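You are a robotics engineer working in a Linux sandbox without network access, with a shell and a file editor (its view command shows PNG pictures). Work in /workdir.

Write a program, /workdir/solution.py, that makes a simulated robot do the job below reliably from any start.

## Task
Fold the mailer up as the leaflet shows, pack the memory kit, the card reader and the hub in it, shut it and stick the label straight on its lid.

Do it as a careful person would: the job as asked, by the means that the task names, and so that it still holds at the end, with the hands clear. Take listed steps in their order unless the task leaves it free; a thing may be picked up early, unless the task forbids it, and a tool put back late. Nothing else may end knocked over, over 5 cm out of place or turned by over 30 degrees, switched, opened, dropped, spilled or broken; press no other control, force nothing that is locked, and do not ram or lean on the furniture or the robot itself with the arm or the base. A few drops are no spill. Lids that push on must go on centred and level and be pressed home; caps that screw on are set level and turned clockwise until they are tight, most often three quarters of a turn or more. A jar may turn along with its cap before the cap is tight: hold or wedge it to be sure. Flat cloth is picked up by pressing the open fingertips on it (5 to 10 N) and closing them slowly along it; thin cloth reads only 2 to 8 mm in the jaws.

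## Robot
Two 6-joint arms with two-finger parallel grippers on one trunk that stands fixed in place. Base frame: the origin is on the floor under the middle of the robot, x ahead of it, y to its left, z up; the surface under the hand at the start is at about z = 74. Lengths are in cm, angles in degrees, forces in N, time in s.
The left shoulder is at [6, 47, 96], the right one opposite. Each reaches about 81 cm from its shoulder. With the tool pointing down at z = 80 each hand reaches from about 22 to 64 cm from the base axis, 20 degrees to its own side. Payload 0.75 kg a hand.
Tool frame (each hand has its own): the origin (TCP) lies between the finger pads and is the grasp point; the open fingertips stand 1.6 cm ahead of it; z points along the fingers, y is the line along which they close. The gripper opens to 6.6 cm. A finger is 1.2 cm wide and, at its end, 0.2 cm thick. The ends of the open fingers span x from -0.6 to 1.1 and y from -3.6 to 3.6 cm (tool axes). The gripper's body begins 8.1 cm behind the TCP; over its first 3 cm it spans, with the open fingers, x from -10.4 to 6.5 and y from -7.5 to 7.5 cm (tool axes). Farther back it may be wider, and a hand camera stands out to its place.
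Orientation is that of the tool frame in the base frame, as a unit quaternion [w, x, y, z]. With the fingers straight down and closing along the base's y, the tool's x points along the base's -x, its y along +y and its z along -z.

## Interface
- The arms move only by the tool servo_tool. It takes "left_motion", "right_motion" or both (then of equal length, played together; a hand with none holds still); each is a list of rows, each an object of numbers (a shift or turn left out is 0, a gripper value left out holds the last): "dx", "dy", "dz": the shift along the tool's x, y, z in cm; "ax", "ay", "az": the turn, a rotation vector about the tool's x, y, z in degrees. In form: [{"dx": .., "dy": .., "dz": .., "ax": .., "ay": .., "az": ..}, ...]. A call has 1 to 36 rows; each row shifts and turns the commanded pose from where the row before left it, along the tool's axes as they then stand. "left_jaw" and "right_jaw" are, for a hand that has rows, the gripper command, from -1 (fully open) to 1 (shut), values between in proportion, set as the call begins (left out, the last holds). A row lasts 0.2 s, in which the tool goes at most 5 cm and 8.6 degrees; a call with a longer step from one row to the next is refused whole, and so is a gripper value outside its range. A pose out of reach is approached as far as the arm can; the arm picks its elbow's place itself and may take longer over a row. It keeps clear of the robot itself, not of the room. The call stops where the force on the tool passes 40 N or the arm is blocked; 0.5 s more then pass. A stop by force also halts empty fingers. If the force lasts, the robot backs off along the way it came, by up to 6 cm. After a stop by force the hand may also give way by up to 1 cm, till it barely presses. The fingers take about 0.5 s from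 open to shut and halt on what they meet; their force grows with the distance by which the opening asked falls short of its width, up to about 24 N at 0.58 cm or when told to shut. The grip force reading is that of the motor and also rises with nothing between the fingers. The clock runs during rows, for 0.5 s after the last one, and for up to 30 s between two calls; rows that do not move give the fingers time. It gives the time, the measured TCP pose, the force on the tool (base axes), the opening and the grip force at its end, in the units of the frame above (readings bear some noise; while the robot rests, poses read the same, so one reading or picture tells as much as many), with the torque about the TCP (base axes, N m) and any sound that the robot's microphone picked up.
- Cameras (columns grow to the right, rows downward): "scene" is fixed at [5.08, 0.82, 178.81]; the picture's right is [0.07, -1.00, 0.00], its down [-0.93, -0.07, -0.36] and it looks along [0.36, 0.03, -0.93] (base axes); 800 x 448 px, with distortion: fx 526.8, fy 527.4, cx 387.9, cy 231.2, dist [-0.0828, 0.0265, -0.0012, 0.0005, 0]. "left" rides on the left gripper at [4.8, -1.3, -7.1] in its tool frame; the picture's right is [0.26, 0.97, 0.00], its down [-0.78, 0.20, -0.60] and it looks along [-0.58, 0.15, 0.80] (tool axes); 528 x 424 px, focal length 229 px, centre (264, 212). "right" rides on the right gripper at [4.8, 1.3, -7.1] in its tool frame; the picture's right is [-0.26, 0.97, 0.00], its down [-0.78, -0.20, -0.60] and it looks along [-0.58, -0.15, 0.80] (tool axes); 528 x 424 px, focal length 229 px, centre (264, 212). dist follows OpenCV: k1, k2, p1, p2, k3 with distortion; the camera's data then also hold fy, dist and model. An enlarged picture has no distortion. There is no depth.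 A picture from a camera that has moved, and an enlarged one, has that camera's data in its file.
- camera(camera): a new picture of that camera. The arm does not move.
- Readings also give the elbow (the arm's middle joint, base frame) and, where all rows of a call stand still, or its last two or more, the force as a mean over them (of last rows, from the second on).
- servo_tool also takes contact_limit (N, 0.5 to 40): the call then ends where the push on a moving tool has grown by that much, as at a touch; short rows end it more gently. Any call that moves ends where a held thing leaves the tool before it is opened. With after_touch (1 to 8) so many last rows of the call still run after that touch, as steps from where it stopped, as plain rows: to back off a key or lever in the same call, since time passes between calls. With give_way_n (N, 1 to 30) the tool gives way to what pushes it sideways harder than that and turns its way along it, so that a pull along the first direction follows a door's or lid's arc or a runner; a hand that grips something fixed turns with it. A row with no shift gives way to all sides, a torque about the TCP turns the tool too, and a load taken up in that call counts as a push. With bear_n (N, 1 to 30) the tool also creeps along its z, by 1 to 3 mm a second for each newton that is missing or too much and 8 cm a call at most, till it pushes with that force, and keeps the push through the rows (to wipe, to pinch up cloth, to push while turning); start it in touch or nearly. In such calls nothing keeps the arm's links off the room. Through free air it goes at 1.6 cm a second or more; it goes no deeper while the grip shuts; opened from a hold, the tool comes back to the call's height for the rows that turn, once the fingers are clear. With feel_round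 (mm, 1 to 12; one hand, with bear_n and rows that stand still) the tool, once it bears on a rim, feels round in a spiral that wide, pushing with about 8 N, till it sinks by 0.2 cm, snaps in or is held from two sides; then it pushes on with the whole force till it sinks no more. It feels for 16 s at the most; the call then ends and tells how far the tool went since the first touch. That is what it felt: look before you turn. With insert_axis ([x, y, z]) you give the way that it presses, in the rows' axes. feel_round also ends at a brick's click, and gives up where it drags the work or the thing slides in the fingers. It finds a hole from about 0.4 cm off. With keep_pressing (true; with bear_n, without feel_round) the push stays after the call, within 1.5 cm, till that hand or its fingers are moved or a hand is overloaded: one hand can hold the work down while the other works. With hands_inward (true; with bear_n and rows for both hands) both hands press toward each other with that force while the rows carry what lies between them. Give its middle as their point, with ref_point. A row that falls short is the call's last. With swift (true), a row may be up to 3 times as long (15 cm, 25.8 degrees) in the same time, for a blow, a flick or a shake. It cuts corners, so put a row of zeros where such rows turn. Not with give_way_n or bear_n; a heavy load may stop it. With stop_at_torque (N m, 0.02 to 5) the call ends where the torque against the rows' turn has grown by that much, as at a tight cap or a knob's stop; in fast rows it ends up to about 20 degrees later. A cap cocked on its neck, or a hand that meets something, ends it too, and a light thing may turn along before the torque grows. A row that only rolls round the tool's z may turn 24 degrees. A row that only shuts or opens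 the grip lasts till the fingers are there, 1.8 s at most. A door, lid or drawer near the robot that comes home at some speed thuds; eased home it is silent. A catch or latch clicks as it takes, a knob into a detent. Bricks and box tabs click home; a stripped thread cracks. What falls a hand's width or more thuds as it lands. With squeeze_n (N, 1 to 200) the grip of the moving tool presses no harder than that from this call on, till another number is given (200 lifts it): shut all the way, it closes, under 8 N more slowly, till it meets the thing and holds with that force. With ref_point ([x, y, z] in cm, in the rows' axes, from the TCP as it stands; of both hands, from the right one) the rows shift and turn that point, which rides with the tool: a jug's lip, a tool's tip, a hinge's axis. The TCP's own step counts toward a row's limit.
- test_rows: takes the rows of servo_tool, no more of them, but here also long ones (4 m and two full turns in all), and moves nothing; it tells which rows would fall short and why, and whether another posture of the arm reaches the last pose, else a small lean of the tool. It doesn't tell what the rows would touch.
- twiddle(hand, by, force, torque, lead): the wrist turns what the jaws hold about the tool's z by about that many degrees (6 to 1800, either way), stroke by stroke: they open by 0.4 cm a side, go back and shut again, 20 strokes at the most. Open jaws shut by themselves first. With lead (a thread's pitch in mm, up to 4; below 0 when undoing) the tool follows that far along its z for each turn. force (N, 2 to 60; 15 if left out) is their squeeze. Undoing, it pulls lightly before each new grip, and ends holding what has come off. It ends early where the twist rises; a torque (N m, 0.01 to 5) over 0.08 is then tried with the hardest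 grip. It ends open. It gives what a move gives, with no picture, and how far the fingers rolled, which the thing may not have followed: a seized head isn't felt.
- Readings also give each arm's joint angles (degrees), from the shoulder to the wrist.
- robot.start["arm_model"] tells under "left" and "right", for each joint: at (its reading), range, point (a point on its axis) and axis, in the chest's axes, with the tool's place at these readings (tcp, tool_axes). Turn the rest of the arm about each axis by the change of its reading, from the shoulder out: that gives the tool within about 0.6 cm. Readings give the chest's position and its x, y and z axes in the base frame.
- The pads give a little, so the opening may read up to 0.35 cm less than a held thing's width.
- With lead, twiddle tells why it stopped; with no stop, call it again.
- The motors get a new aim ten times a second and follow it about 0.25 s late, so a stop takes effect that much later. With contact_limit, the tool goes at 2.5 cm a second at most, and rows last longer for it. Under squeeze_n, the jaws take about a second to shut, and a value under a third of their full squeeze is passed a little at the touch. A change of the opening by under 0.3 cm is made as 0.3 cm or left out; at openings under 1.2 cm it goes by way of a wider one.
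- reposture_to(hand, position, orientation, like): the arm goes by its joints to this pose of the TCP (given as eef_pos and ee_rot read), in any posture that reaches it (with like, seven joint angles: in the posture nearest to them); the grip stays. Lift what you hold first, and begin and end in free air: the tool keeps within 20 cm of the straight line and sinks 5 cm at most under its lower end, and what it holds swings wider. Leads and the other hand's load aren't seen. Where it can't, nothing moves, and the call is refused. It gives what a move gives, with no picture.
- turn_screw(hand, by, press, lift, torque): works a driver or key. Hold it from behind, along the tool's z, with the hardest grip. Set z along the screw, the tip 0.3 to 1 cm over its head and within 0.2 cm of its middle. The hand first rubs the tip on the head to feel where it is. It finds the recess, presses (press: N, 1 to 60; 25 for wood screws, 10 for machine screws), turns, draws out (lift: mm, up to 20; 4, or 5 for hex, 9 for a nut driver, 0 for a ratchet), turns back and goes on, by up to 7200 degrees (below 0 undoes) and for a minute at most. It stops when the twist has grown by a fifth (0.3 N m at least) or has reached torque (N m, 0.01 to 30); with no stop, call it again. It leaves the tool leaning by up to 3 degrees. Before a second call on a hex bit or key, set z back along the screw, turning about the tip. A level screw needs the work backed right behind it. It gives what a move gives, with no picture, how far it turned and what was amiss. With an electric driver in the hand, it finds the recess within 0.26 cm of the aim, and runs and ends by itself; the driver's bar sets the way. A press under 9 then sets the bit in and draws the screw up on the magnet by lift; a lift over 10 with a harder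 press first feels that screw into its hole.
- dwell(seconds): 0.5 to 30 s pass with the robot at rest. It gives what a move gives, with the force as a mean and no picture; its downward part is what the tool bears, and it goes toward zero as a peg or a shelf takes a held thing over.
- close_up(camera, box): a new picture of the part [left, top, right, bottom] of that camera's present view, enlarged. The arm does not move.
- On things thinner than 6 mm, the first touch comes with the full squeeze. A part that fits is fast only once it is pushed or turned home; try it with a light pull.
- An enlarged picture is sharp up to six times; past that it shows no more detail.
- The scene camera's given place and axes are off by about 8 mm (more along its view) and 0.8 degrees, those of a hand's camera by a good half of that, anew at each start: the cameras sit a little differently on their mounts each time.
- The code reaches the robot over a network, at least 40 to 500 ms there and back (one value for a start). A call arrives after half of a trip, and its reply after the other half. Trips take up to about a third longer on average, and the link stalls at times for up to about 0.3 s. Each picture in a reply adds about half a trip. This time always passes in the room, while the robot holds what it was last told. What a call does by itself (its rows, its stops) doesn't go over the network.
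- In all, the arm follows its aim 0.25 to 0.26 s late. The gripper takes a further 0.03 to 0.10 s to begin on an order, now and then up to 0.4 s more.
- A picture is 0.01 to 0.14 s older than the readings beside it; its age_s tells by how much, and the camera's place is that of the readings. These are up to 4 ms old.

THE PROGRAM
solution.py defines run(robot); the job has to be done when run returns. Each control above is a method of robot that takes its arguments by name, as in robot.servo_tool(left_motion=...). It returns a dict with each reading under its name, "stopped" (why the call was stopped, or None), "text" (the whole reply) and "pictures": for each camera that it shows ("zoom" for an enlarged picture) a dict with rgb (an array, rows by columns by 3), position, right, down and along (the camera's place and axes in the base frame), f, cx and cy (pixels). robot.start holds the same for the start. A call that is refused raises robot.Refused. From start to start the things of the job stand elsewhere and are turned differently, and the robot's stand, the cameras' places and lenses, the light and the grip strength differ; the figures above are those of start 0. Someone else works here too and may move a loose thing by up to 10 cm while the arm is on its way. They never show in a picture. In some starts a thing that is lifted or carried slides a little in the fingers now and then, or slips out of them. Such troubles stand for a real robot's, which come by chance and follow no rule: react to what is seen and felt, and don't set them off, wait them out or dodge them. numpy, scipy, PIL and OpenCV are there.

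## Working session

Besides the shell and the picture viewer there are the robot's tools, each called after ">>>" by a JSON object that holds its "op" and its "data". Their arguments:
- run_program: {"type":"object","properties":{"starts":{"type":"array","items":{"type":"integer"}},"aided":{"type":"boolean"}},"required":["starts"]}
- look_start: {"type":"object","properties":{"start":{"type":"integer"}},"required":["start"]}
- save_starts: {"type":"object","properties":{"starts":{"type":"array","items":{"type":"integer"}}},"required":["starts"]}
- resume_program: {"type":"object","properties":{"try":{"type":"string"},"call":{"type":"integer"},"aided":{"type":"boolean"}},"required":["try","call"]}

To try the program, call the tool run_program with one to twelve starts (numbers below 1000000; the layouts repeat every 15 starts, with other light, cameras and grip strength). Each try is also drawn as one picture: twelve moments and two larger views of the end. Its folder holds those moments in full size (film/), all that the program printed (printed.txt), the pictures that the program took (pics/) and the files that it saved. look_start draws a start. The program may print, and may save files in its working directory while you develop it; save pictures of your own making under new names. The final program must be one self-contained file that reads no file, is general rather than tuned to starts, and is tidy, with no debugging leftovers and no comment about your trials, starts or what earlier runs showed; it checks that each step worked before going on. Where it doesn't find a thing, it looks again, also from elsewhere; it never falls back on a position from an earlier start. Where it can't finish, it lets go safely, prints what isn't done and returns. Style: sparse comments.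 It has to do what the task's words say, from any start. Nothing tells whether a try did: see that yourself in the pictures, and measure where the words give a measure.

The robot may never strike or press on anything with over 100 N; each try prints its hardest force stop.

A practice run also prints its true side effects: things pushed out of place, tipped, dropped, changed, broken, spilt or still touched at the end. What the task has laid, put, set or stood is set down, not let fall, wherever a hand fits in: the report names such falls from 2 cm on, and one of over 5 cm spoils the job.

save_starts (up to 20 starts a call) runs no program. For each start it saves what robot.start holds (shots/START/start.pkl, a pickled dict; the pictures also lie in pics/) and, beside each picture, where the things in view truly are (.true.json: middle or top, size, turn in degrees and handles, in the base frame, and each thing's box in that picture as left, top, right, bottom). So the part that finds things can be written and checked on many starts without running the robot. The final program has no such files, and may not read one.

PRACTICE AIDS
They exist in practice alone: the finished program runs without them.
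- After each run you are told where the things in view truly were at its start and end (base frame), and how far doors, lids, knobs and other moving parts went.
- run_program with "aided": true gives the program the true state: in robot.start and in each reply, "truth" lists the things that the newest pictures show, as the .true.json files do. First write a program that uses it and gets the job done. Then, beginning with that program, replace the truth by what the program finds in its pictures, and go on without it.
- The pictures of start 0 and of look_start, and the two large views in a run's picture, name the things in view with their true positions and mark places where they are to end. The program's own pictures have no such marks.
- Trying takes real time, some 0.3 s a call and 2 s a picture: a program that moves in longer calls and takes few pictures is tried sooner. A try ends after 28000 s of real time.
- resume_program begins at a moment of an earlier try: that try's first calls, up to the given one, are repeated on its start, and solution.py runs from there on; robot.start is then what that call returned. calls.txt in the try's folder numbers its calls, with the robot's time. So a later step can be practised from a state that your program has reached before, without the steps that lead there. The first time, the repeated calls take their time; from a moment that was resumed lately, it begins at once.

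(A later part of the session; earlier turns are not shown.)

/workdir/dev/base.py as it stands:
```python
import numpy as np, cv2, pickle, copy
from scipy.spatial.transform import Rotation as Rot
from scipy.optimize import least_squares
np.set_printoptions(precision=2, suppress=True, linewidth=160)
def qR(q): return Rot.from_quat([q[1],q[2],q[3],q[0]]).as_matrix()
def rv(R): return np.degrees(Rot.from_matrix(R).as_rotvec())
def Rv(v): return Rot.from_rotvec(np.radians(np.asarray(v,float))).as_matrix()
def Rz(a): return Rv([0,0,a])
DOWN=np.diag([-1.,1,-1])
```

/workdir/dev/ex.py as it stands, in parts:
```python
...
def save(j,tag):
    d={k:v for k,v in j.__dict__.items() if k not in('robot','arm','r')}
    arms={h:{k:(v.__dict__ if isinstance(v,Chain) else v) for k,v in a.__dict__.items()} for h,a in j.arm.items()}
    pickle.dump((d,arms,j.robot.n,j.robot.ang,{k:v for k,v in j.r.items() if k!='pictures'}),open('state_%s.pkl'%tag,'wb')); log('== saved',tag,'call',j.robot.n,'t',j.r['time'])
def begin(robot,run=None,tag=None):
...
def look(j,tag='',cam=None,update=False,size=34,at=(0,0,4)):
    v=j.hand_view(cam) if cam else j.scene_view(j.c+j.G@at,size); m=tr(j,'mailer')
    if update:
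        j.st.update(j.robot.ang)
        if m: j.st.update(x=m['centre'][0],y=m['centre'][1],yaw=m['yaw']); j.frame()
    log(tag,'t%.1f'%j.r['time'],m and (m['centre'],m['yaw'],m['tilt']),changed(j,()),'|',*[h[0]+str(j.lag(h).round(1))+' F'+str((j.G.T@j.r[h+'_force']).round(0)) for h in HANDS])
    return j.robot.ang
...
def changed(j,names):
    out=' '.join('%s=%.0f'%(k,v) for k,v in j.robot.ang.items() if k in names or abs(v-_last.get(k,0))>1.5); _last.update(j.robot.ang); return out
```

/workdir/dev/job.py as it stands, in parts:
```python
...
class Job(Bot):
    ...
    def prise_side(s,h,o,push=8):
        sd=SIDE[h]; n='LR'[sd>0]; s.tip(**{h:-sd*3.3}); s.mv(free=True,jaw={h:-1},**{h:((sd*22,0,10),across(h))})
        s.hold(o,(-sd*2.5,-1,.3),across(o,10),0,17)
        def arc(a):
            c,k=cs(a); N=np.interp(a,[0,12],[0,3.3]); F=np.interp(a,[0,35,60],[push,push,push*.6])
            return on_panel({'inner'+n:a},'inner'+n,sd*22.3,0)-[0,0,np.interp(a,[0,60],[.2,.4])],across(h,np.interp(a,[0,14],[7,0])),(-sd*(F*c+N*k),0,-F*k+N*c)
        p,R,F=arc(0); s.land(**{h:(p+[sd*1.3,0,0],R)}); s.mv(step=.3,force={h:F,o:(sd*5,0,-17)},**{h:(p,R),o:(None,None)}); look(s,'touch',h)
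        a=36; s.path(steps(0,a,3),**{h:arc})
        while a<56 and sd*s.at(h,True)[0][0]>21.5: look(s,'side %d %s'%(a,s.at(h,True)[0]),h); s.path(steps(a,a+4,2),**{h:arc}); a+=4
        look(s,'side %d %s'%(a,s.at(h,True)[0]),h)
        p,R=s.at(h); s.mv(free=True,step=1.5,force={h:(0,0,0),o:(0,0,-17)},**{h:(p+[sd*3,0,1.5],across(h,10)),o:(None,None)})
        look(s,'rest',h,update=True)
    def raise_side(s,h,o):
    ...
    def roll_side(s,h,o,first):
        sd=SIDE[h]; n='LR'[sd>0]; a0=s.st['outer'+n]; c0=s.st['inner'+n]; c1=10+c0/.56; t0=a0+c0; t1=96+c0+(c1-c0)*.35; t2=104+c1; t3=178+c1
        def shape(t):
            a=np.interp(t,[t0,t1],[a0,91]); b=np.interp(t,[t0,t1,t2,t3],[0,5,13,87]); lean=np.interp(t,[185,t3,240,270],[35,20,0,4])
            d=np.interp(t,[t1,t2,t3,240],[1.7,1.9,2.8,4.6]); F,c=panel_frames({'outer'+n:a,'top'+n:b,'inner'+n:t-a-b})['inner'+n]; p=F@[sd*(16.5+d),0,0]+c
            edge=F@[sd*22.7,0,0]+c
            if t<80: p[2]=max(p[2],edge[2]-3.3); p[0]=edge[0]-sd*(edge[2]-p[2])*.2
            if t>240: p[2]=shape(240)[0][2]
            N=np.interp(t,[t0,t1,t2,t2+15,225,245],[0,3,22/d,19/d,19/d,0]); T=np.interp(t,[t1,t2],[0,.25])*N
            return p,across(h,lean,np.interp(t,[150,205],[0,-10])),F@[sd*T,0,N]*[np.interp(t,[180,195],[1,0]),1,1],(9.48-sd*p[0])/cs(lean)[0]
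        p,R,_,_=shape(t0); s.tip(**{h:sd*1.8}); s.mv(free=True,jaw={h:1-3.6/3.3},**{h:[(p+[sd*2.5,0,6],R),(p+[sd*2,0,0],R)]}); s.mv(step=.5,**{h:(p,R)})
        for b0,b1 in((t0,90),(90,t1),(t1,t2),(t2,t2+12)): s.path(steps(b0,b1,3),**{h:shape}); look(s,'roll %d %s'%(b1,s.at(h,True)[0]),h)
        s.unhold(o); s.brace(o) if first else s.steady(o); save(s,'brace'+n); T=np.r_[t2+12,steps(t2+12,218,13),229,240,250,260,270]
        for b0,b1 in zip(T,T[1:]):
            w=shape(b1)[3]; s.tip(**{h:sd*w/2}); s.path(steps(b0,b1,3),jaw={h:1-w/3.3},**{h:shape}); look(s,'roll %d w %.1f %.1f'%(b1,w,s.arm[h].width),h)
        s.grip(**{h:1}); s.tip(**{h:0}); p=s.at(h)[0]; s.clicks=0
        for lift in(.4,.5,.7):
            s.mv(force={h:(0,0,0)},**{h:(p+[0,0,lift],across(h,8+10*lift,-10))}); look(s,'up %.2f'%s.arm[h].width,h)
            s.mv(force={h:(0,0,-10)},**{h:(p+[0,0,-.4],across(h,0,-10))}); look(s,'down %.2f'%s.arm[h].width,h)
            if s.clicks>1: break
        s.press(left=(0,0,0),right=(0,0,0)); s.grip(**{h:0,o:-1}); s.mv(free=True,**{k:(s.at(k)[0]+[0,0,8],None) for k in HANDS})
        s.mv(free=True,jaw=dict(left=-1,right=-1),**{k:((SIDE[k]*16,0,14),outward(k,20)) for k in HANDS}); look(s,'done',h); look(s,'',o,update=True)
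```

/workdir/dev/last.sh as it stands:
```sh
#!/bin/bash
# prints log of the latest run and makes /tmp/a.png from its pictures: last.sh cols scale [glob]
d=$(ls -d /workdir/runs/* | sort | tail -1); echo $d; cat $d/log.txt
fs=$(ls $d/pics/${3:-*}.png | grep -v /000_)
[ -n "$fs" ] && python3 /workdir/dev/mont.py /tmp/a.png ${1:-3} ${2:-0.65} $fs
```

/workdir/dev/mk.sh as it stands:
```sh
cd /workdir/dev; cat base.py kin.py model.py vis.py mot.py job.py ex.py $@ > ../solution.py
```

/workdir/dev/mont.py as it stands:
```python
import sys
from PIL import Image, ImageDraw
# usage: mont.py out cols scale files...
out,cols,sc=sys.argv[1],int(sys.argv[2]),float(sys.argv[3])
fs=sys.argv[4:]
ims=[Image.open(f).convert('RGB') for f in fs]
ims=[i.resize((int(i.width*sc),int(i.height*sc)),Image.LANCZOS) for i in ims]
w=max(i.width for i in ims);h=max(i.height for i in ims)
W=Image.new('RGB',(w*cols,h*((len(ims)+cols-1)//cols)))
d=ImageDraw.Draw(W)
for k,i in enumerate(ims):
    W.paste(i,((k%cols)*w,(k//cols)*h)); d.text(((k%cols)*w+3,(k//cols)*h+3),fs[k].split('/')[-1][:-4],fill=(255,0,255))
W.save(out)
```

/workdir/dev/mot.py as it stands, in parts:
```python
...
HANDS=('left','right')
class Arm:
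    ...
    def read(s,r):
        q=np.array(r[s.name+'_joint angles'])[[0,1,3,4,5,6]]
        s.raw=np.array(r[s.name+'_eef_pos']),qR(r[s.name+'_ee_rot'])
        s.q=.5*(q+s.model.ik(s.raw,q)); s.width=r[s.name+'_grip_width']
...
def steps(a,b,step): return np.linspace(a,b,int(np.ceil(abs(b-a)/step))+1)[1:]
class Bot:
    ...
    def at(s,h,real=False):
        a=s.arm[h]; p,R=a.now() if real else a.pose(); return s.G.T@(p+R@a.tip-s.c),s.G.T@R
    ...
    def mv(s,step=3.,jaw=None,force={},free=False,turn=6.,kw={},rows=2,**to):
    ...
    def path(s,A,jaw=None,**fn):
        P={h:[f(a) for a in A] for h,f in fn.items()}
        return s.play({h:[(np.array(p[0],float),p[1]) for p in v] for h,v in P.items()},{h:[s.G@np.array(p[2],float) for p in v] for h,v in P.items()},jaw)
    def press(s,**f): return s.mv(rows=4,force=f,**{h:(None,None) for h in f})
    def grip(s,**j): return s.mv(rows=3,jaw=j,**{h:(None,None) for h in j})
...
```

>>> {"op": "resume_program", "data": {"try": "runs/044_start3", "call": 357, "aided": true}}

```text
start 3: the program ran to its end; ended at 530 s after 38 calls; force stops 1, the hardest at 40 N; side effects: post mailer is still touched; post mailer lid is still touched; picture: runs/045_start3/film.png
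truly, at the start (base frame, cm): mailer middle [35.4, 11.3, 74.1], turned -87.0 degrees; memory kit middle [45.4, 42.0, 75.2], turned 82.0 degrees; mailer inside top [35.8, 11.3, 74.3], turned -87.0 degrees; card reader middle [52.9, 40.9, 75.2], turned 82.0 degrees; hub middle [60.5, 39.9, 75.2], turned 82.0 degrees; label middle [32.9, -32.3, 81.5], turned -95.0 degrees; mailer right outer wall middle [35.9, -1.3, 74.1], turned to -0.0 degrees (shut 90.0, open 0.0); mailer right wall top middle [36.1, -4.8, 74.1], turned to 0.0 degrees (shut 90.0, open 0.0); mailer right inner wall middle [36.2, -8.4, 74.1], turned to 0.0 degrees (shut 90.0, open 0.0); mailer right front ear middle [27.4, -0.4, 74.1], turned to -0.0 degrees (shut 90.0, open 0.0); mailer right back ear middle [44.4, 0.3, 74.1], turned to 0.0 degrees (shut 90.0, open 0.0); mailer left inner wall middle [34.5, 31.0, 74.1], turned to 0.0 degrees (shut 90.0, open 0.0); mailer left wall top middle [34.6, 27.5, 74.1], turned to 0.0 degrees (shut 90.0, open 0.0); order tray middle [52.9, 40.9, 74.4], turned 82.0 degrees; mailer left back ear middle [43.3, 23.1, 74.1], turned to 0.0 degrees (shut 90.0, open 0.0); mailer front wall middle [26.7, 10.9, 74.1], turned to 0.0 degrees (shut 90.0, open 0.0)
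truly, at the end (base frame, cm): mailer middle [38.8, 5.4, 74.1], turned -90.0 degrees; memory kit middle [45.4, 42.0, 75.2], turned 82.0 degrees; mailer inside top [39.2, 5.5, 74.3], turned -90.0 degrees; card reader middle [52.9, 40.9, 75.2], turned 82.0 degrees; label middle [32.9, -32.3, 81.5], turned -95.0 degrees; mailer front wall middle [33.3, 5.4, 77.4], turned to 87.9 degrees (shut 90.0, open 0.0); mailer left inner wall middle [38.8, 14.1, 77.6], turned to 98.9 degrees (shut 90.0, open 0.0); mailer left front ear middle [35.6, 14.4, 77.3], turned to 89.5 degrees (shut 90.0, open 0.0); mailer left outer wall middle [38.8, 14.8, 77.4], turned to 89.6 degrees (shut 90.0, open 0.0); mailer back wall middle [44.4, 5.5, 77.4], turned to 87.4 degrees (shut 90.0, open 0.0); mailer left back ear middle [41.9, 14.5, 77.4], turned to 89.5 degrees (shut 90.0, open 0.0); mailer left wall top middle [38.8, 14.5, 80.7], turned to 80.3 degrees (shut 90.0, open 0.0); mailer right front ear middle [35.5, -4.6, 77.3], turned to 63.5 degrees (shut 90.0, open 0.0); mailer lid middle [48.0, 5.5, 84.6], turned to -39.1 degrees (shut 90.0, open 0.0); mailer right back ear middle [42.5, -4.9, 77.3], turned to 54.3 degrees (shut 90.0, open 0.0); mailer right lid wing middle [48.1, -5.1, 84.6], turned to 0.0 degrees (shut 90.0, open 0.0)
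truly, parts that move: mailer right outer wall turns from 90 (shut) to 0 (open) degrees: -0 at the start, -0 to 5.5 on the way, 5.5 at the end; mailer right wall top turns from 90 (shut) to 0 (open) degrees: 0 at the start, -1.4 to 13.5 on the way, 2.2 at the end; mailer right inner wall turns from 90 (shut) to 0 (open) degrees: 0 at the start, 0 to 21.8 on the way, 6.3 at the end; mailer right front ear turns from 90 (shut) to 0 (open) degrees: -0 at the start, -0 to 79.8 on the way, 63.5 at the end; mailer right back ear turns from 90 (shut) to 0 (open) degrees: 0 at the start, 0 to 76 on the way, 54.3 at the end; mailer left inner wall turns from 90 (shut) to 0 (open) degrees: 0 at the start, 0 to 110.6 on the way, 98.9 at the end; mailer left wall top turns from 90 (shut) to 0 (open) degrees: 0 at the start, 0 to 93.7 on the way, 80.3 at the end; mailer left back ear turns from 90 (shut) to 0 (open) degrees: 0 at the start, 0 to 90 on the way, 89.5 at the end
```

```bash
cd /workdir; dev/last.sh 2 0.8 '*zoom'
```

```text
/workdir/runs/045_start3
['stopped', 'text', 'time', 'left_eef_pos', 'left_ee_rot', 'left_force', 'left_ft_torque', 'left_grip_width', 'left_grasp_force', 'left_joint angles', 'left_elbow', 'right_eef_pos', 'right_ee_rot', 'right_force', 'right_ft_torque', 'right_grip_width', 'right_grasp_force', 'right_joint angles', 'right_elbow', "left joints allow a turn about the tool's z of", 'chest position', 'chest axes', 'stops so far', 'stopped in row 2 (left hand)', 'truth']
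done t482.6 ([38.7, 5.4, 74.1], -90.0, 0) front=88 earFR=63 earBR=54 back=85 | l[-0.1  0.1  0.4] F[-2. -4. -1.] r[-0.2  0.   0.2] F[ 3. -2. -3.]
 t482.6 ([38.7, 5.4, 74.1], -90.0, 0)  | l[-0.1  0.1  0.4] F[-2. -4. -1.] r[-0.2  0.   0.2] F[ 3. -2. -3.]
 t482.6 ([38.7, 5.4, 74.1], -90.0, 0)  | l[-0.1  0.1  0.4] F[-2. -4. -1.] r[-0.2  0.   0.2] F[ 3. -2. -3.]
== saved left call 363 t 482.6
touch t503.2 ([38.8, 5.4, 74.1], -90.0, 0) back=87 | l[-0.  -0.3 -0.1] F[-11.  -5.  24.] r[ 0.2 -0.2 -0.1] F[ 18. -10.   6.]
side 36 [21.75  0.12  2.85] t506.7 ([38.8, 5.5, 74.1], -90.0, 0) innerR=14 topR=12 | l[-0.  -0.3 -0.1] F[-11.  -5.  24.] r[ 0.6  0.1 -0.4] F[14. -3. -1.]
side 40 [21.6   0.13  3.18] t508.2 ([38.8, 5.5, 74.1], -90.0, 0) innerR=16 | l[-0.  -0.3 -0.1] F[-11.  -4.  25.] r[ 0.7  0.1 -0.4] F[15. -4. -1.]
side 44 [21.32  0.09  3.61] t509.7 ([38.8, 5.5, 74.1], -90.0, 0) innerR=21 | l[-0.  -0.3 -0.1] F[-10.  -4.  25.] r[ 0.7  0.1 -0.2] F[15. -4.  2.]
rest t511.4 ([38.8, 5.5, 74.1], -90.0, 0) innerR=6 topR=-1 | l[-0.  -0.3 -0.1] F[-6. -5. 23.] r[ 0.   0.1 -0.2] F[-7.  6. -3.]
== saved s1 call 382 t 511.4
outer 10 t519.3 ([38.8, 5.5, 74.1], -90.0, 0) innerR=22 topR=11 outerR=6 | l[-0.  -0.3 -0.1] F[-5. -4. 24.] r[-0.3 -0.1  0. ] F[ 4. -1. -5.]
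outer 25 t521.6 ([38.8, 5.5, 74.1], -90.0, 0) topR=2 outerR=0 | l[-0.  -0.3 -0.1] F[-5. -4. 24.] r[-0.6 -0.4 -0. ] F[ 1.  1. -5.]
outer 70 t526.3 ([38.8, 5.4, 74.1], -90.0, 0) lid=-39 | l[-0.  -0.3 -0.1] F[-4. -4. 24.] r[-0.6 -0.5  0.2] F[ 9. -8. -1.]
rest t529.7 ([38.8, 5.4, 74.1], -90.0, 0)  | l[-0.  -0.3 -0.1] F[-4. -5. 24.] r[ 0.1 -0.2 -0.3] F[-2. -0. -3.]
== saved s2 call 395 t 529.7
```

```bash
cd /workdir
python3 - <<'E'
s=open('dev/job.py').read()
s=s.replace("while a<56 and sd*s.at(h,True)[0][0]>21.5: look(s,'side %d %s'%(a,s.at(h,True)[0]),h); s.path(steps(a,a+4,2),**{h:arc}); a+=4","while a<64 and s.at(h,True)[0][2]<4.3: s.path(steps(a,a+3,1.5),**{h:arc}); a+=3").replace("a=36; s.path(steps(0,a,3)","a=45; s.path(steps(0,a,3)")
open('dev/job.py','w').write(s)
E
cat > dev/e16.py <<'E'
def run(robot):
    j=s=begin(robot,'045','left'); changed(j,())
    j.prise_side('right','left'); save(j,'s1')
    if j.st['innerR']<8: return
    j.raise_side('right','left'); save(j,'s2')
    if j.st['outerR']<15: return
    j.roll_side('right','left',False); look(s,'',update=True); save(j,'box')
E
sh dev/mk.sh e16.py
```

```text
(no output)
```

>>> {"op": "resume_program", "data": {"try": "runs/045_start3", "call": 363, "aided": true}}

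```text
start 3: the program ran to its end; ended at 531 s after 31 calls; force stops 0; side effects: post mailer is still touched; post mailer lid is still touched; picture: runs/046_start3/film.png
truly, at the start (base frame, cm): mailer middle [35.4, 11.3, 74.1], turned -87.0 degrees; memory kit middle [45.4, 42.0, 75.2], turned 82.0 degrees; mailer inside top [35.8, 11.3, 74.3], turned -87.0 degrees; card reader middle [52.9, 40.9, 75.2], turned 82.0 degrees; hub middle [60.5, 39.9, 75.2], turned 82.0 degrees; label middle [32.9, -32.3, 81.5], turned -95.0 degrees; mailer right outer wall middle [35.9, -1.3, 74.1], turned to -0.0 degrees (shut 90.0, open 0.0); mailer right wall top middle [36.1, -4.8, 74.1], turned to 0.0 degrees (shut 90.0, open 0.0); mailer right inner wall middle [36.2, -8.4, 74.1], turned to 0.0 degrees (shut 90.0, open 0.0); mailer right front ear middle [27.4, -0.4, 74.1], turned to -0.0 degrees (shut 90.0, open 0.0); mailer right back ear middle [44.4, 0.3, 74.1], turned to 0.0 degrees (shut 90.0, open 0.0); mailer left inner wall middle [34.5, 31.0, 74.1], turned to 0.0 degrees (shut 90.0, open 0.0); mailer left wall top middle [34.6, 27.5, 74.1], turned to 0.0 degrees (shut 90.0, open 0.0); order tray middle [52.9, 40.9, 74.4], turned 82.0 degrees; mailer left back ear middle [43.3, 23.1, 74.1], turned to 0.0 degrees (shut 90.0, open 0.0); mailer front wall middle [26.7, 10.9, 74.1], turned to 0.0 degrees (shut 90.0, open 0.0)
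truly, at the end (base frame, cm): mailer middle [38.9, 5.4, 74.1], turned -89.0 degrees; memory kit middle [45.4, 42.0, 75.2], turned 82.0 degrees; mailer inside top [39.3, 5.4, 74.3], turned -89.0 degrees; card reader middle [52.9, 40.9, 75.2], turned 82.0 degrees; label middle [32.9, -32.3, 81.5], turned -95.0 degrees; mailer front wall middle [33.4, 5.3, 77.4], turned to 87.9 degrees (shut 90.0, open 0.0); mailer left inner wall middle [38.8, 14.0, 77.6], turned to 98.9 degrees (shut 90.0, open 0.0); mailer left front ear middle [35.7, 14.4, 77.3], turned to 89.5 degrees (shut 90.0, open 0.0); mailer left outer wall middle [38.8, 14.7, 77.4], turned to 89.6 degrees (shut 90.0, open 0.0); mailer back wall middle [44.4, 5.5, 77.4], turned to 87.4 degrees (shut 90.0, open 0.0); mailer left back ear middle [41.9, 14.4, 77.4], turned to 89.5 degrees (shut 90.0, open 0.0); mailer left wall top middle [38.8, 14.4, 80.7], turned to 80.3 degrees (shut 90.0, open 0.0); mailer right front ear middle [35.6, -4.7, 77.3], turned to 63.5 degrees (shut 90.0, open 0.0); mailer right lid wing middle [48.1, -5.1, 84.6], turned to 0.0 degrees (shut 90.0, open 0.0); mailer lid middle [48.0, 5.5, 84.6], turned to -38.8 degrees (shut 90.0, open 0.0); mailer right back ear middle [42.6, -4.9, 77.3], turned to 54.9 degrees (shut 90.0, open 0.0)
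truly, parts that move: mailer right outer wall turns from 90 (shut) to 0 (open) degrees: -0 at the start, -0 to 7.8 on the way, 7.8 at the end; mailer right wall top turns from 90 (shut) to 0 (open) degrees: 0 at the start, -0.2 to 19.1 on the way, 3.1 at the end; mailer right inner wall turns from 90 (shut) to 0 (open) degrees: 0 at the start, 0 to 45.8 on the way, 19.3 at the end; mailer right front ear turns from 90 (shut) to 0 (open) degrees: -0 at the start, -0 to 73.8 on the way, 63.5 at the end; mailer right back ear turns from 90 (shut) to 0 (open) degrees: 0 at the start, 0 to 69.6 on the way, 54.9 at the end; mailer left inner wall turns from 90 (shut) to 0 (open) degrees: 0 at the start, 0 to 100.1 on the way, 98.9 at the end; mailer left wall top turns from 90 (shut) to 0 (open) degrees: 0 at the start, 0 to 80.3 on the way, 80.3 at the end; mailer left back ear turns from 90 (shut) to 0 (open) degrees: 0 at the start, 0 to 89.8 on the way, 89.5 at the end
```

```bash
cd /workdir; dev/last.sh 2 0.8 '*zoom'
```

```text
/workdir/runs/046_start3
touch t503.1 ([38.8, 5.3, 74.1], -90.0, 0) back=87 | l[-0.2 -0.3 -0.1] F[-13.  -5.  26.] r[ 0.2 -0.2  0. ] F[ 19. -10.   6.]
side 54 [20.53  0.12  4.61] t510.6 ([38.9, 5.4, 74.1], -89.0, 0) innerR=40 topR=7 | l[-0.2 -0.2 -0.1] F[-10.  -2.  25.] r[0.6 0.1 0.1] F[ 20. -12.  10.]
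rest t512.4 ([38.9, 5.4, 74.1], -89.0, 0) innerR=16 topR=-0 | l[-0.2 -0.2 -0.1] F[-3. -2. 24.] r[ 0.2  0.1 -0.3] F[-6.  7. -3.]
== saved s1 call 381 t 512.4
outer 10 t520.3 ([38.9, 5.4, 74.1], -89.0, 0) innerR=35 topR=10 outerR=8 | l[-0.2 -0.2 -0.1] F[-3. -2. 23.] r[-0.6 -0.   0.2] F[ 3. -1. -5.]
outer 25 t522.6 ([38.9, 5.4, 74.1], -89.0, 0) innerR=46 topR=19 | l[-0.2 -0.2 -0.1] F[-3. -2. 23.] r[-0.4 -0.3 -0.2] F[ 2.  0. -6.]
outer 70 t527.4 ([38.9, 5.4, 74.1], -89.0, 0) lid=-37 | l[-0.1 -0.2 -0.1] F[-4. -2. 24.] r[-0.4 -0.3  0.2] F[11. -7. -0.]
rest t530.9 ([38.9, 5.4, 74.1], -89.0, 0) lid=-39 | l[-0.1 -0.2 -0.1] F[-3. -1. 24.] r[ 0.1 -0.1 -0.2] F[-3.  3. -3.]
== saved s2 call 394 t 530.9
```

```bash
cd /workdir; ls runs/046_start3/pics/*png; dev/last.sh 3 0.8 '*right' >/dev/null
```

```text
runs/046_start3/pics/421_zoom.png
runs/046_start3/pics/433_right.png
runs/046_start3/pics/438_right.png
runs/046_start3/pics/440_right.png
runs/046_start3/pics/446_right.png
runs/046_start3/pics/448_right.png
runs/046_start3/pics/450_right.png
runs/046_start3/pics/454_right.png
```

View /tmp/a.png

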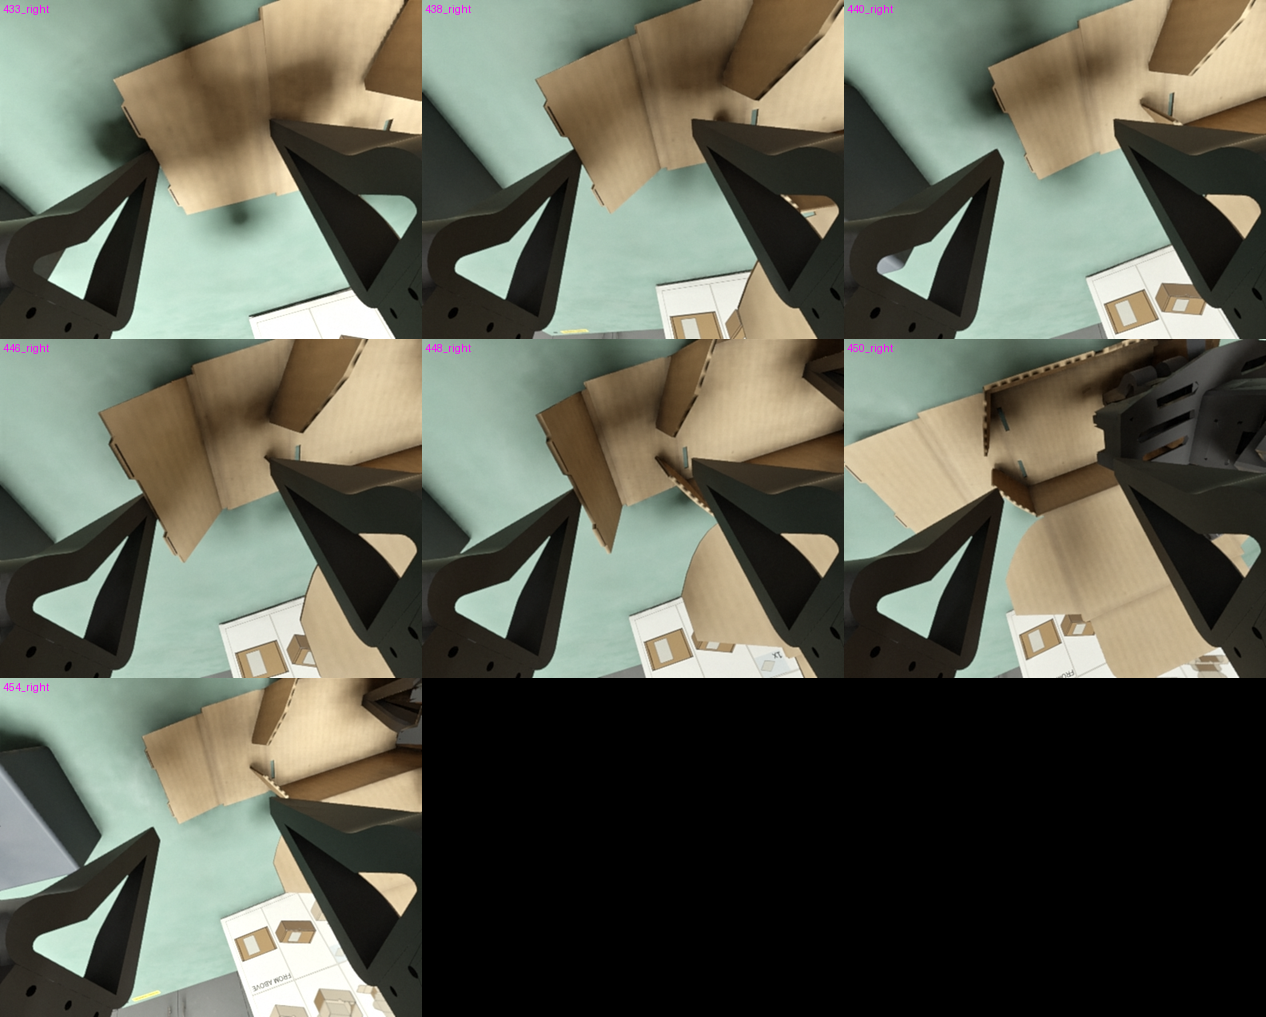

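```bash
cd /workdir
python3 - <<'E'
s=open('dev/job.py').read()
s=s.replace("s.press(left=(0,0,0),right=(0,0,0)); s.grip(**{h:0,o:-1}); s.mv(free=True,**{k:(s.at(k)[0]+[0,0,8],None) for k in HANDS})",
"s.mv(force={h:(0,0,0)},**{h:(s.at(h,True)[0],None)}); s.grip(**{h:-.1}); s.mv(free=True,**{h:(s.at(h)[0]+[0,1.2,7],None)}); s.press(**{o:(0,0,0)}); s.mv(free=True,**{o:[(s.at(o)[0]+[0,0,z],None) for z in(1,2,3,7)]})")
open('dev/job.py','w').write(s)
E
cat > dev/e16.py <<'E'
def run(robot):
    j=s=begin(robot,'043','s2'); changed(j,())
    j.roll_side('left','right',True); look(s,'',update=True); save(j,'left')
    if min(j.st['earFR'],j.st['earBR'])<68: return
    j.prise_side('right','left'); save(j,'s1')
    if j.st['innerR']<8: return
    j.raise_side('right','left'); save(j,'s2')
    if j.st['outerR']<15: return
    j.roll_side('right','left',False); look(s,'',update=True); save(j,'box')
E
sh dev/mk.sh e16.py
```

```text
(no output)
```

>>> {"op": "resume_program", "data": {"try": "runs/043_start3", "call": 308, "aided": true}}

```text
start 3: the program ran to its end; ended at 494 s after 66 calls; force stops 0; side effects: none; picture: runs/047_start3/film.png
truly, at the start (base frame, cm): mailer middle [35.4, 11.3, 74.1], turned -87.0 degrees; memory kit middle [45.4, 42.0, 75.2], turned 82.0 degrees; mailer inside top [35.8, 11.3, 74.3], turned -87.0 degrees; card reader middle [52.9, 40.9, 75.2], turned 82.0 degrees; hub middle [60.5, 39.9, 75.2], turned 82.0 degrees; label middle [32.9, -32.3, 81.5], turned -95.0 degrees; mailer right outer wall middle [35.9, -1.3, 74.1], turned to -0.0 degrees (shut 90.0, open 0.0); mailer right wall top middle [36.1, -4.8, 74.1], turned to 0.0 degrees (shut 90.0, open 0.0); mailer right inner wall middle [36.2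, -8.4, 74.1], turned to 0.0 degrees (shut 90.0, open 0.0); mailer right front ear middle [27.4, -0.4, 74.1], turned to -0.0 degrees (shut 90.0, open 0.0); mailer right back ear middle [44.4, 0.3, 74.1], turned to 0.0 degrees (shut 90.0, open 0.0); mailer left inner wall middle [34.5, 31.0, 74.1], turned to 0.0 degrees (shut 90.0, open 0.0); mailer left wall top middle [34.6, 27.5, 74.1], turned to 0.0 degrees (shut 90.0, open 0.0); order tray middle [52.9, 40.9, 74.4], turned 82.0 degrees; mailer left back ear middle [43.3, 23.1, 74.1], turned to 0.0 degrees (shut 90.0, open 0.0); mailer front wall middle [26.7, 10.9, 74.1], turned to 0.0 degrees (shut 90.0, open 0.0)
truly, at the end (base frame, cm): mailer middle [39.2, 4.5, 74.1], turned -95.0 degrees; memory kit middle [45.4, 42.0, 75.2], turned 82.0 degrees; mailer inside top [39.6, 4.4, 74.3], turned -95.0 degrees; card reader middle [52.9, 40.9, 75.2], turned 82.0 degrees; hub middle [60.5, 39.9, 75.2], turned 82.0 degrees; label middle [32.9, -32.3, 81.5], turned -95.0 degrees; mailer left inner wall middle [40.1, 14.7, 81.6], turned to 68.7 degrees (shut 90.0, open 0.0); mailer left wall top middle [40.4, 17.5, 79.8], turned to 29.9 degrees (shut 90.0, open 0.0); mailer left front ear middle [35.5, 14.6, 77.9], turned to 71.7 degrees (shut 90.0, open 0.0); mailer left outer wall middle [40.2, 15.6, 76.8], turned to 55.1 degrees (shut 90.0, open 0.0); mailer right lid wing middle [49.6, -7.1, 83.7], turned to 0.0 degrees (shut 90.0, open 0.0); mailer right back ear middle [42.6, -6.0, 77.7], turned to 60.5 degrees (shut 90.0, open 0.0); mailer left back ear middle [44.2, 13.6, 77.8], turned to 76.8 degrees (shut 90.0, open 0.0); mailer right front ear middle [33.9, -4.4, 77.9], turned to 82.0 degrees (shut 90.0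, open 0.0); mailer left lid wing middle [51.6, 14.0, 83.6], turned to -1.0 degrees (shut 90.0, open 0.0); mailer right wall top middle [37.7, -11.6, 74.2], turned to 1.0 degrees (shut 90.0, open 0.0)
truly, parts that move: mailer right outer wall turns from 90 (shut) to 0 (open) degrees: -0 at the start, -0 to 1.1 on the way, 0.3 at the end; mailer right wall top turns from 90 (shut) to 0 (open) degrees: 0 at the start, 0 to 1 on the way, 1 at the end; mailer right inner wall turns from 90 (shut) to 0 (open) degrees: 0 at the start, 0 to 0 on the way, 0 at the end; mailer right front ear turns from 90 (shut) to 0 (open) degrees: -0 at the start, -0 to 83.8 on the way, 82 at the end; mailer right back ear turns from 90 (shut) to 0 (open) degrees: 0 at the start, 0 to 75.9 on the way, 60.5 at the end; mailer left inner wall turns from 90 (shut) to 0 (open) degrees: 0 at the start, 0 to 116.2 on the way, 68.7 at the end; mailer left wall top turns from 90 (shut) to 0 (open) degrees: 0 at the start, -0.5 to 56.8 on the way, 29.9 at the end; mailer left back ear turns from 90 (shut) to 0 (open) degrees: 0 at the start, 0 to 117.7 on the way, 76.8 at the end
```

```bash
cd /workdir; dev/last.sh 2 0.8 '*zoom'
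```

```text
/workdir/runs/047_start3
roll 90 [-12.28   0.18   8.6 ] t419.9 ([38.4, 4.4, 74.1], -91.0, 0) innerL=21 topL=4 outerL=68 earFL=81 earBL=81 front=72 back=72 | l[0.1 0.2 0.2] F[-4. -3. -0.] r[-0.  -0.  -0.1] F[-0.  0. 21.]
roll 121 [-8.25 -0.07  8.7 ] t423.2 ([38.4, 4.4, 74.1], -91.0, 0) innerL=25 topL=8 outerL=93 earFL=100 earBL=99 | l[ 0.1 -0.1 -0.1] F[-7. -6.  3.] r[-0.  -0.  -0.1] F[ 1.  1. 21.]
roll 144 [-7.16 -0.2   8.34] t425.9 ([38.4, 4.4, 74.1], -91.0, 0) innerL=33 topL=14 outerL=96 earFL=110 earBL=109 | l[ 0.4 -0.2 -0.2] F[-10.  -3.   5.] r[-0.  -0.  -0.1] F[ 1.  2. 21.]
roll 156 [-7.14 -0.18  8.28] t428.1 ([38.4, 4.4, 74.1], -91.0, 0)  | l[-0.  -0.2  0.1] F[-11.  -1.  17.] r[-0.   0.  -0.1] F[ 2.  0. 20.]
on ears t441.4 ([37.8, 4.0, 74.1], -90.0, 0) innerL=39 topL=27 earFL=107 earBL=105 back=65 | l[ 0.7 -0.9 -0.5] F[-2.  1.  5.] r[-0.1  0.3  0.1] F[ 3. -4. 13.]
brace 1.4 t448.0 ([38.0, 3.8, 74.1], -88.0, 0) topL=41 outerL=90 earFL=92 earBL=90 front=66 earBR=72 back=92 | l[ 0.7 -1.  -0.7] F[-2. -0.  5.] r[ 0.1 -0.  -0.5] F[ 4. -4. 16.]
== saved braceL call 332 t 448.0
roll 168 w 3.4 3.6 t450.3 ([38.0, 3.8, 74.1], -88.0, 0) topL=53 | l[ 0.4 -1.  -0.7] F[-1. -0.  6.] r[ 0.1 -0.  -0.5] F[ 3. -4. 15.]
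roll 181 w 3.8 3.9 t452.4 ([38.0, 3.8, 74.1], -88.0, 0) innerL=43 topL=51 | l[ 0.2 -0.9 -0.3] F[-6. -3. 17.] r[ 0.1 -0.  -0.5] F[ 3. -4. 14.]
roll 193 w 3.9 3.9 t454.7 ([38.6, 3.7, 74.1], -90.0, 0)  | l[ 0.1 -0.   0.4] F[-8. -6. 12.] r[ 0.1  0.1 -0.6] F[ 2. -4. 14.]
roll 205 w 3.7 3.7 t456.8 ([38.7, 3.6, 74.1], -90.0, 0) lid=-31 | l[0.2 0.2 1.2] F[-13. -11.  25.] r[ 0.2  0.1 -0.6] F[ 3. -3. 14.]
roll 218 w 3.4 3.4 t458.9 ([38.9, 3.5, 74.1], -91.0, 0) innerL=46 | l[0.5 0.4 1.9] F[-15. -12.  30.] r[ 0.2  0.3 -0.6] F[ 3. -3. 12.]
roll 229 w 3.5 3.4 t460.8 ([38.9, 3.5, 74.1], -91.0, 0) innerL=88 topL=57 | l[ 0.4 -0.   0.1] F[-4. -4.  5.] r[ 0.2  0.2 -0.5] F[ 2. -2. 13.]
roll 240 w 3.4 3.4 t462.7 ([38.9, 3.5, 74.1], -91.0, 0) innerL=94 topL=54 | l[0.6 0.1 0.5] F[-4. -5.  6.] r[ 0.2  0.2 -0.5] F[ 2. -3. 14.]
  !! 347 464.9 ['stopped in row 4 (left hand): the held thing left the tool; the commanded pose is now the measured one']
roll 250 w 2.6 2.5 t464.9 ([38.9, 3.5, 74.1], -91.0, 0) innerL=105 topL=50 earFL=89 | l[0. 0. 0.] F[-0.  0.  2.] r[0. 0. 0.] F[1. 0. 1.]
roll 260 w 1.9 2.2 t466.8 ([38.9, 4.0, 74.1], -91.0, 0) innerL=112 topL=47 earBR=69 | l[0.3 0.1 0.5] F[ 8.  5. -4.] r[-0.  0.  0.] F[-1.  1.  0.]
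roll 270 w 1.1 1.9 t468.7 ([38.9, 4.2, 74.1], -92.0, 0) innerL=115 earBR=66 | l[0.4 0.3 0.6] F[ 7.  4. -4.] r[-0.  0.  0.] F[ 0. -0.  0.]
up 1.86 t471.6 ([38.8, 4.5, 74.2], -92.0, 0) earBR=62 | l[0.1 0.2 0.3] F[ 6.  6. -5.] r[-0.  0.  0.] F[0. 0. 1.]
down 1.59 t473.9 ([39.1, 4.3, 74.1], -91.0, 0) topL=51 back=82 | l[0.2 0.4 1. ] F[-9. -7. 17.] r[-0. -0. -0.] F[-1.  0. -1.]
up 1.63 t475.6 ([38.9, 4.6, 74.2], -92.0, 0) earBR=57 | l[-0.1  0.2  0.3] F[ 6.  6. -4.] r[-0. -0. -0.] F[0. 0. 0.]
down 1.47 t477.3 ([39.1, 4.2, 74.1], -91.0, 0) topL=52 earBR=59 | l[0.2 0.4 1.1] F[-8. -6. 18.] r[-0.  0. -0.] F[-0.  1. -1.]
up 1.63 t479.1 ([38.8, 4.5, 74.3], -92.0, 1) topL=50 earBR=54 | l[-0.1  0.2  0.3] F[ 7.  6. -6.] r[-0.  0. -0.] F[ 0. -1.  2.]
down 1.47 t480.8 ([39.1, 4.2, 74.1], -91.0, 0) topL=52 earBR=59 | l[0.3 0.4 1.3] F[-8. -7. 18.] r[ 0.   0.1 -0. ] F[-1.  2.  0.]
done t493.0 ([39.2, 4.5, 74.1], -95.0, 0) innerL=69 topL=30 outerL=55 earFL=72 earBL=77 back=71 | l[0.1 0.  0.1] F[ 1. -0. -3.] r[-0.   0.2  0.3] F[ 1. -0. -5.]
 t493.0 ([39.2, 4.5, 74.1], -95.0, 0)  | l[0.1 0.  0.1] F[ 1. -0. -3.] r[-0.   0.2  0.3] F[ 1.  0. -5.]
 t493.0 ([39.2, 4.5, 74.1], -95.0, 0)  | l[0.1 0.  0.1] F[ 1. -0. -3.] r[-0.   0.2  0.3] F[ 1.  0. -5.]
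== saved left call 374 t 493.0
```

```bash
cd /workdir
cat dev/e13.py dev/e14.py; cat runs/034_start3/log.txt; grep -n "def upright" -A14 dev/job_042.py
```

```text
def run(robot):
    j=begin(robot,'032','f2')
    j.drag(dict(x=33.3,y=6,yaw=-90)); sync(j,'dragged','front')
    j.prise_lid(); sync(j,'rest','lid','back'); save(j,'l1')
    if j.st['lid']<3: return
    j.raise_lid(); save(j,'pinch')
    j.haul_back(); sync(j,'rest','back','lid','earBL','earBR'); look(j); save(j,'b1')
def run(robot):
    j=begin(robot,'033','b1'); sync(j,'start','back','lid')
    for h,o in(('left','right'),('right','left')):
        sd=SIDE[h]; j.mv(free=True,**{h:((sd*20,2,14),outward(h,30)),o:((-sd*14,-1,16),outward(o,25))})
        j.hold(o,(sd*2,-.5,.3),outward(o,25),6); look(j,'hold')
        for wall in('back','front'): j.fold_ear(h,wall); look(j)
        j.unhold(o); j.mv(free=True,**{o:(j.at(o)[0]+[-sd*3,-1,8],None)}); save(j,'ears'+h)
    j.mv(free=True,**{h:((SIDE[h]*20,0,16),outward(h,20)) for h in HANDS}); sync(j,'end','back','front','earBL','earBR','earFL','earFR'); look(j); save(j,'ears')
start t207.4 ([33.9, 6.0, 74.1], -87.0, 0) earFL=-9 earBL=-11 front=80 earFR=-9 earBR=-11 back=77 lid=-33 | l[-0.5  0.2 -0.2] F[ 2.  1. -3.] r[ 0.3  0.  -0.1] F[-5.  3. -3.]
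hold t219.8 ([34.0, 6.1, 74.1], -87.0, 0) front=78 back=77 earFL=-9 earBL=-11 earFR=-9 lid=-33 earBR=-11 | l[ 0.1 -0.3  0.1] F[ 2.  5. -1.] r[-0.2 -0.   0.2] F[-5.  3. 16.]
ear 90 t229.7 ([34.0, 6.1, 74.1], -87.0, 0) earBL=100 front=78 back=74 | l[ 0.2 -0.4 -0.2] F[ 1.  5. -5.] r[-0.2  0.   0.2] F[-3.  3. 17.]
ear 150 t233.2 ([34.0, 6.1, 74.1], -87.0, 0) earBL=148 back=65 | l[ 0.1  0.2 -0.1] F[-4. -3.  5.] r[-0.2  0.   0.2] F[-3.  2. 17.]
rest t237.5 ([34.0, 6.1, 74.1], -87.0, 0) earBL=77 back=65 | l[ 0.1 -0.2 -0.3] F[ 2.  5. -5.] r[-0.2  0.   0.2] F[-1.  3. 18.]
 t237.5 ([34.0, 6.1, 74.1], -87.0, 0) front=78 back=65 earBL=77 earFL=-9 earFR=-9 | l[ 0.1 -0.2 -0.3] F[ 2.  5. -5.] r[-0.2  0.   0.2] F[-1.  3. 18.]
  !! 178 241.0 ["left hand out of reach, approached as far as the arm can: row 8 (row 8: the arm would meet the robot's body; short by 2.0 cm and 0.0 degrees)"]
ear 90 t247.3 ([34.0, 6.1, 74.1], -87.0, 0) earFL=75 | l[-1.3 -0.4  1. ] F[-4. -4.  3.] r[-0.2 -0.   0.1] F[-1.  2. 17.]
ear 150 t250.8 ([34.0, 6.1, 74.1], -87.0, 0) earFL=136 front=64 | l[-1.4 -0.7  0.9] F[-4. -3.  4.] r[-0.2 -0.   0.1] F[-1.  2. 17.]
rest t255.4 ([34.0, 6.1, 74.1], -87.0, 0) earFL=71 front=66 | l[-1.5 -0.4  0.8] F[ 3.  3. -4.] r[-0.2 -0.   0.1] F[ 0.  1. 17.]
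 t255.4 ([34.0, 6.1, 74.1], -87.0, 0) front=66 back=65 earFL=71 earBL=77 earFR=-9 earBR=-11 | l[-1.5 -0.4  0.8] F[ 3.  3. -4.] r[-0.2 -0.   0.1] F[ 0.  1. 17.]
== saved earsleft call 191 t 260.6
hold t270.8 ([34.0, 5.8, 74.1], -87.0, 0) front=66 back=65 earFR=-9 earFL=70 earBL=77 earBR=-11 lid=-33 | l[-0.   0.   0.2] F[-3. -0. 21.] r[-0.2 -0.2  0.2] F[-3.  5. -2.]
ear 90 t280.6 ([34.0, 5.8, 74.1], -87.0, 0) earBR=99 back=74 | l[0.  0.  0.2] F[-3. -1. 19.] r[-0.4 -0.6 -0.1] F[-2.  5. -4.]
ear 150 t284.2 ([34.0, 5.8, 74.1], -87.0, 0) earBR=146 back=61 | l[0.  0.  0.2] F[-3. -1. 21.] r[-0.   0.1  0.1] F[ 6. -5.  5.]
rest t288.4 ([34.0, 5.8, 74.1], -87.0, 0) earBR=76 back=61 | l[0.  0.  0.2] F[-3. -1. 20.] r[-0.1 -0.3 -0.2] F[-5.  5. -4.]
 t288.4 ([34.0, 5.8, 74.1], -87.0, 0) front=66 back=61 earBR=76 earFR=-9 earFL=70 earBL=77 | l[0.  0.  0.2] F[-3. -1. 20.] r[-0.1 -0.3 -0.2] F[-5.  5. -4.]
ear 90 t298.8 ([34.1, 5.8, 74.1], -87.0, 0) front=78 earFR=91 | l[-0.   0.   0.2] F[-5. -1. 21.] r[-0.3 -0.2  0.4] F[ 7. -6.  4.]
ear 150 t302.3 ([34.1, 5.8, 74.1], -87.0, 0) front=64 earFR=157 | l[-0.   0.   0.2] F[-5. -2. 22.] r[-0.4 -0.6  0.3] F[ 7. -4.  3.]
rest t306.6 ([34.1, 5.8, 74.1], -87.0, 0) front=66 earFR=82 | l[-0.   0.1  0.2] F[-5. -1. 21.] r[-0.2  0.1  0.2] F[-5.  4. -4.]
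 t306.6 ([34.1, 5.8, 74.1], -87.0, 0) front=66 back=61 earFR=82 earBR=76 earFL=70 earBL=77 | l[-0.   0.1  0.2] F[-5. -1. 21.] r[-0.2  0.1  0.2] F[-5.  4. -4.]
== saved earsright call 223 t 311.8
end t314.0 ([34.1, 5.8, 74.1], -88.0, 0) earFL=70 earBL=77 front=66 earFR=82 earBR=76 back=61 lid=-30 | l[-0.2 -0.   0. ] F[ 4.  5. -1.] r[-0.  -0.1  0.1] F[ 1.  1. -5.]
 t314.0 ([34.1, 5.8, 74.1], -88.0, 0) earFL=70 earBL=77 earBR=76 earFR=82 | l[-0.2 -0.   0. ] F[ 4.  5. -1.] r[-0.  -0.1  0.1] F[ 1.  1. -5.]
== saved ears call 231 t 314.0
126:    def upright(s,h,wall):
127-        sd=SIDE[h]; name='ear'+wall[0].upper()+'LR'[sd>0]; vs=1 if wall=='back' else -1; a0=s.st[wall]; s.tip(**{h:0})
128-        def arc(a,load=0):
129-            p=on_panel({wall:a,name:np.interp(a,[a0,93],[s.st[name],88])},name,sd*12.4,vs*8.4)
130-            return p,across(h,0,vs*(75-a)*.6-6),(0,0,-load*np.interp(a,[a0,93],[3,8]))
131-        p,R,_=arc(a0); s.mv(free=True,jaw={h:-.3},**{h:(p+[0,0,7],R)}); s.land(**{h:(p,R)}); s.grip(**{h:1}); log('ear grip',s.arm[h].width)
132-        s.path(steps(a0,94,4),**{h:lambda a:arc(a,1)}); ask(s,'up',wall,name)
133-        s.press(**{h:(0,0,0)}); s.grip(**{h:-.3}); s.mv(free=True,**{h:(s.at(h)[0]+[0,0,7],None)}); sync(s,'rest',wall,name)
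134-    def prise_side(s,h,o,push=8,top=66):
135-        sd=SIDE[h]; n='LR'[sd>0]; s.tip(**{h:-sd*3.3}); s.mv(free=True,jaw={h:-1},**{h:((sd*22,0,10),across(h))})
136-        s.hold(o,(-sd*2.5,-1,.3),across(o,10),0,17)
137-        def arc(a):
138-            c,k=cs(a); N=np.interp(a,[0,12],[0,3.3]); F=np.interp(a,[0,30,70],[push,push,push*.4])
139-            return on_panel({'inner'+n:a},'inner'+n,sd*22.3,0)-[0,0,np.interp(a,[0,60],[.2,.4])],across(h,np.interp(a,[0,14,60],[7,0,-5])),(-sd*(F*c+N*k),0,-F*k+N*c)
140-        p,R,F=arc(0); s.land(**{h:(p+[sd*1.3,0,0],R)}); s.mv(step=.3,force={h:F,o:(sd*5,0,-17)},**{h:(p,R),o:(None,None)}); look(s,'touch',h)
```

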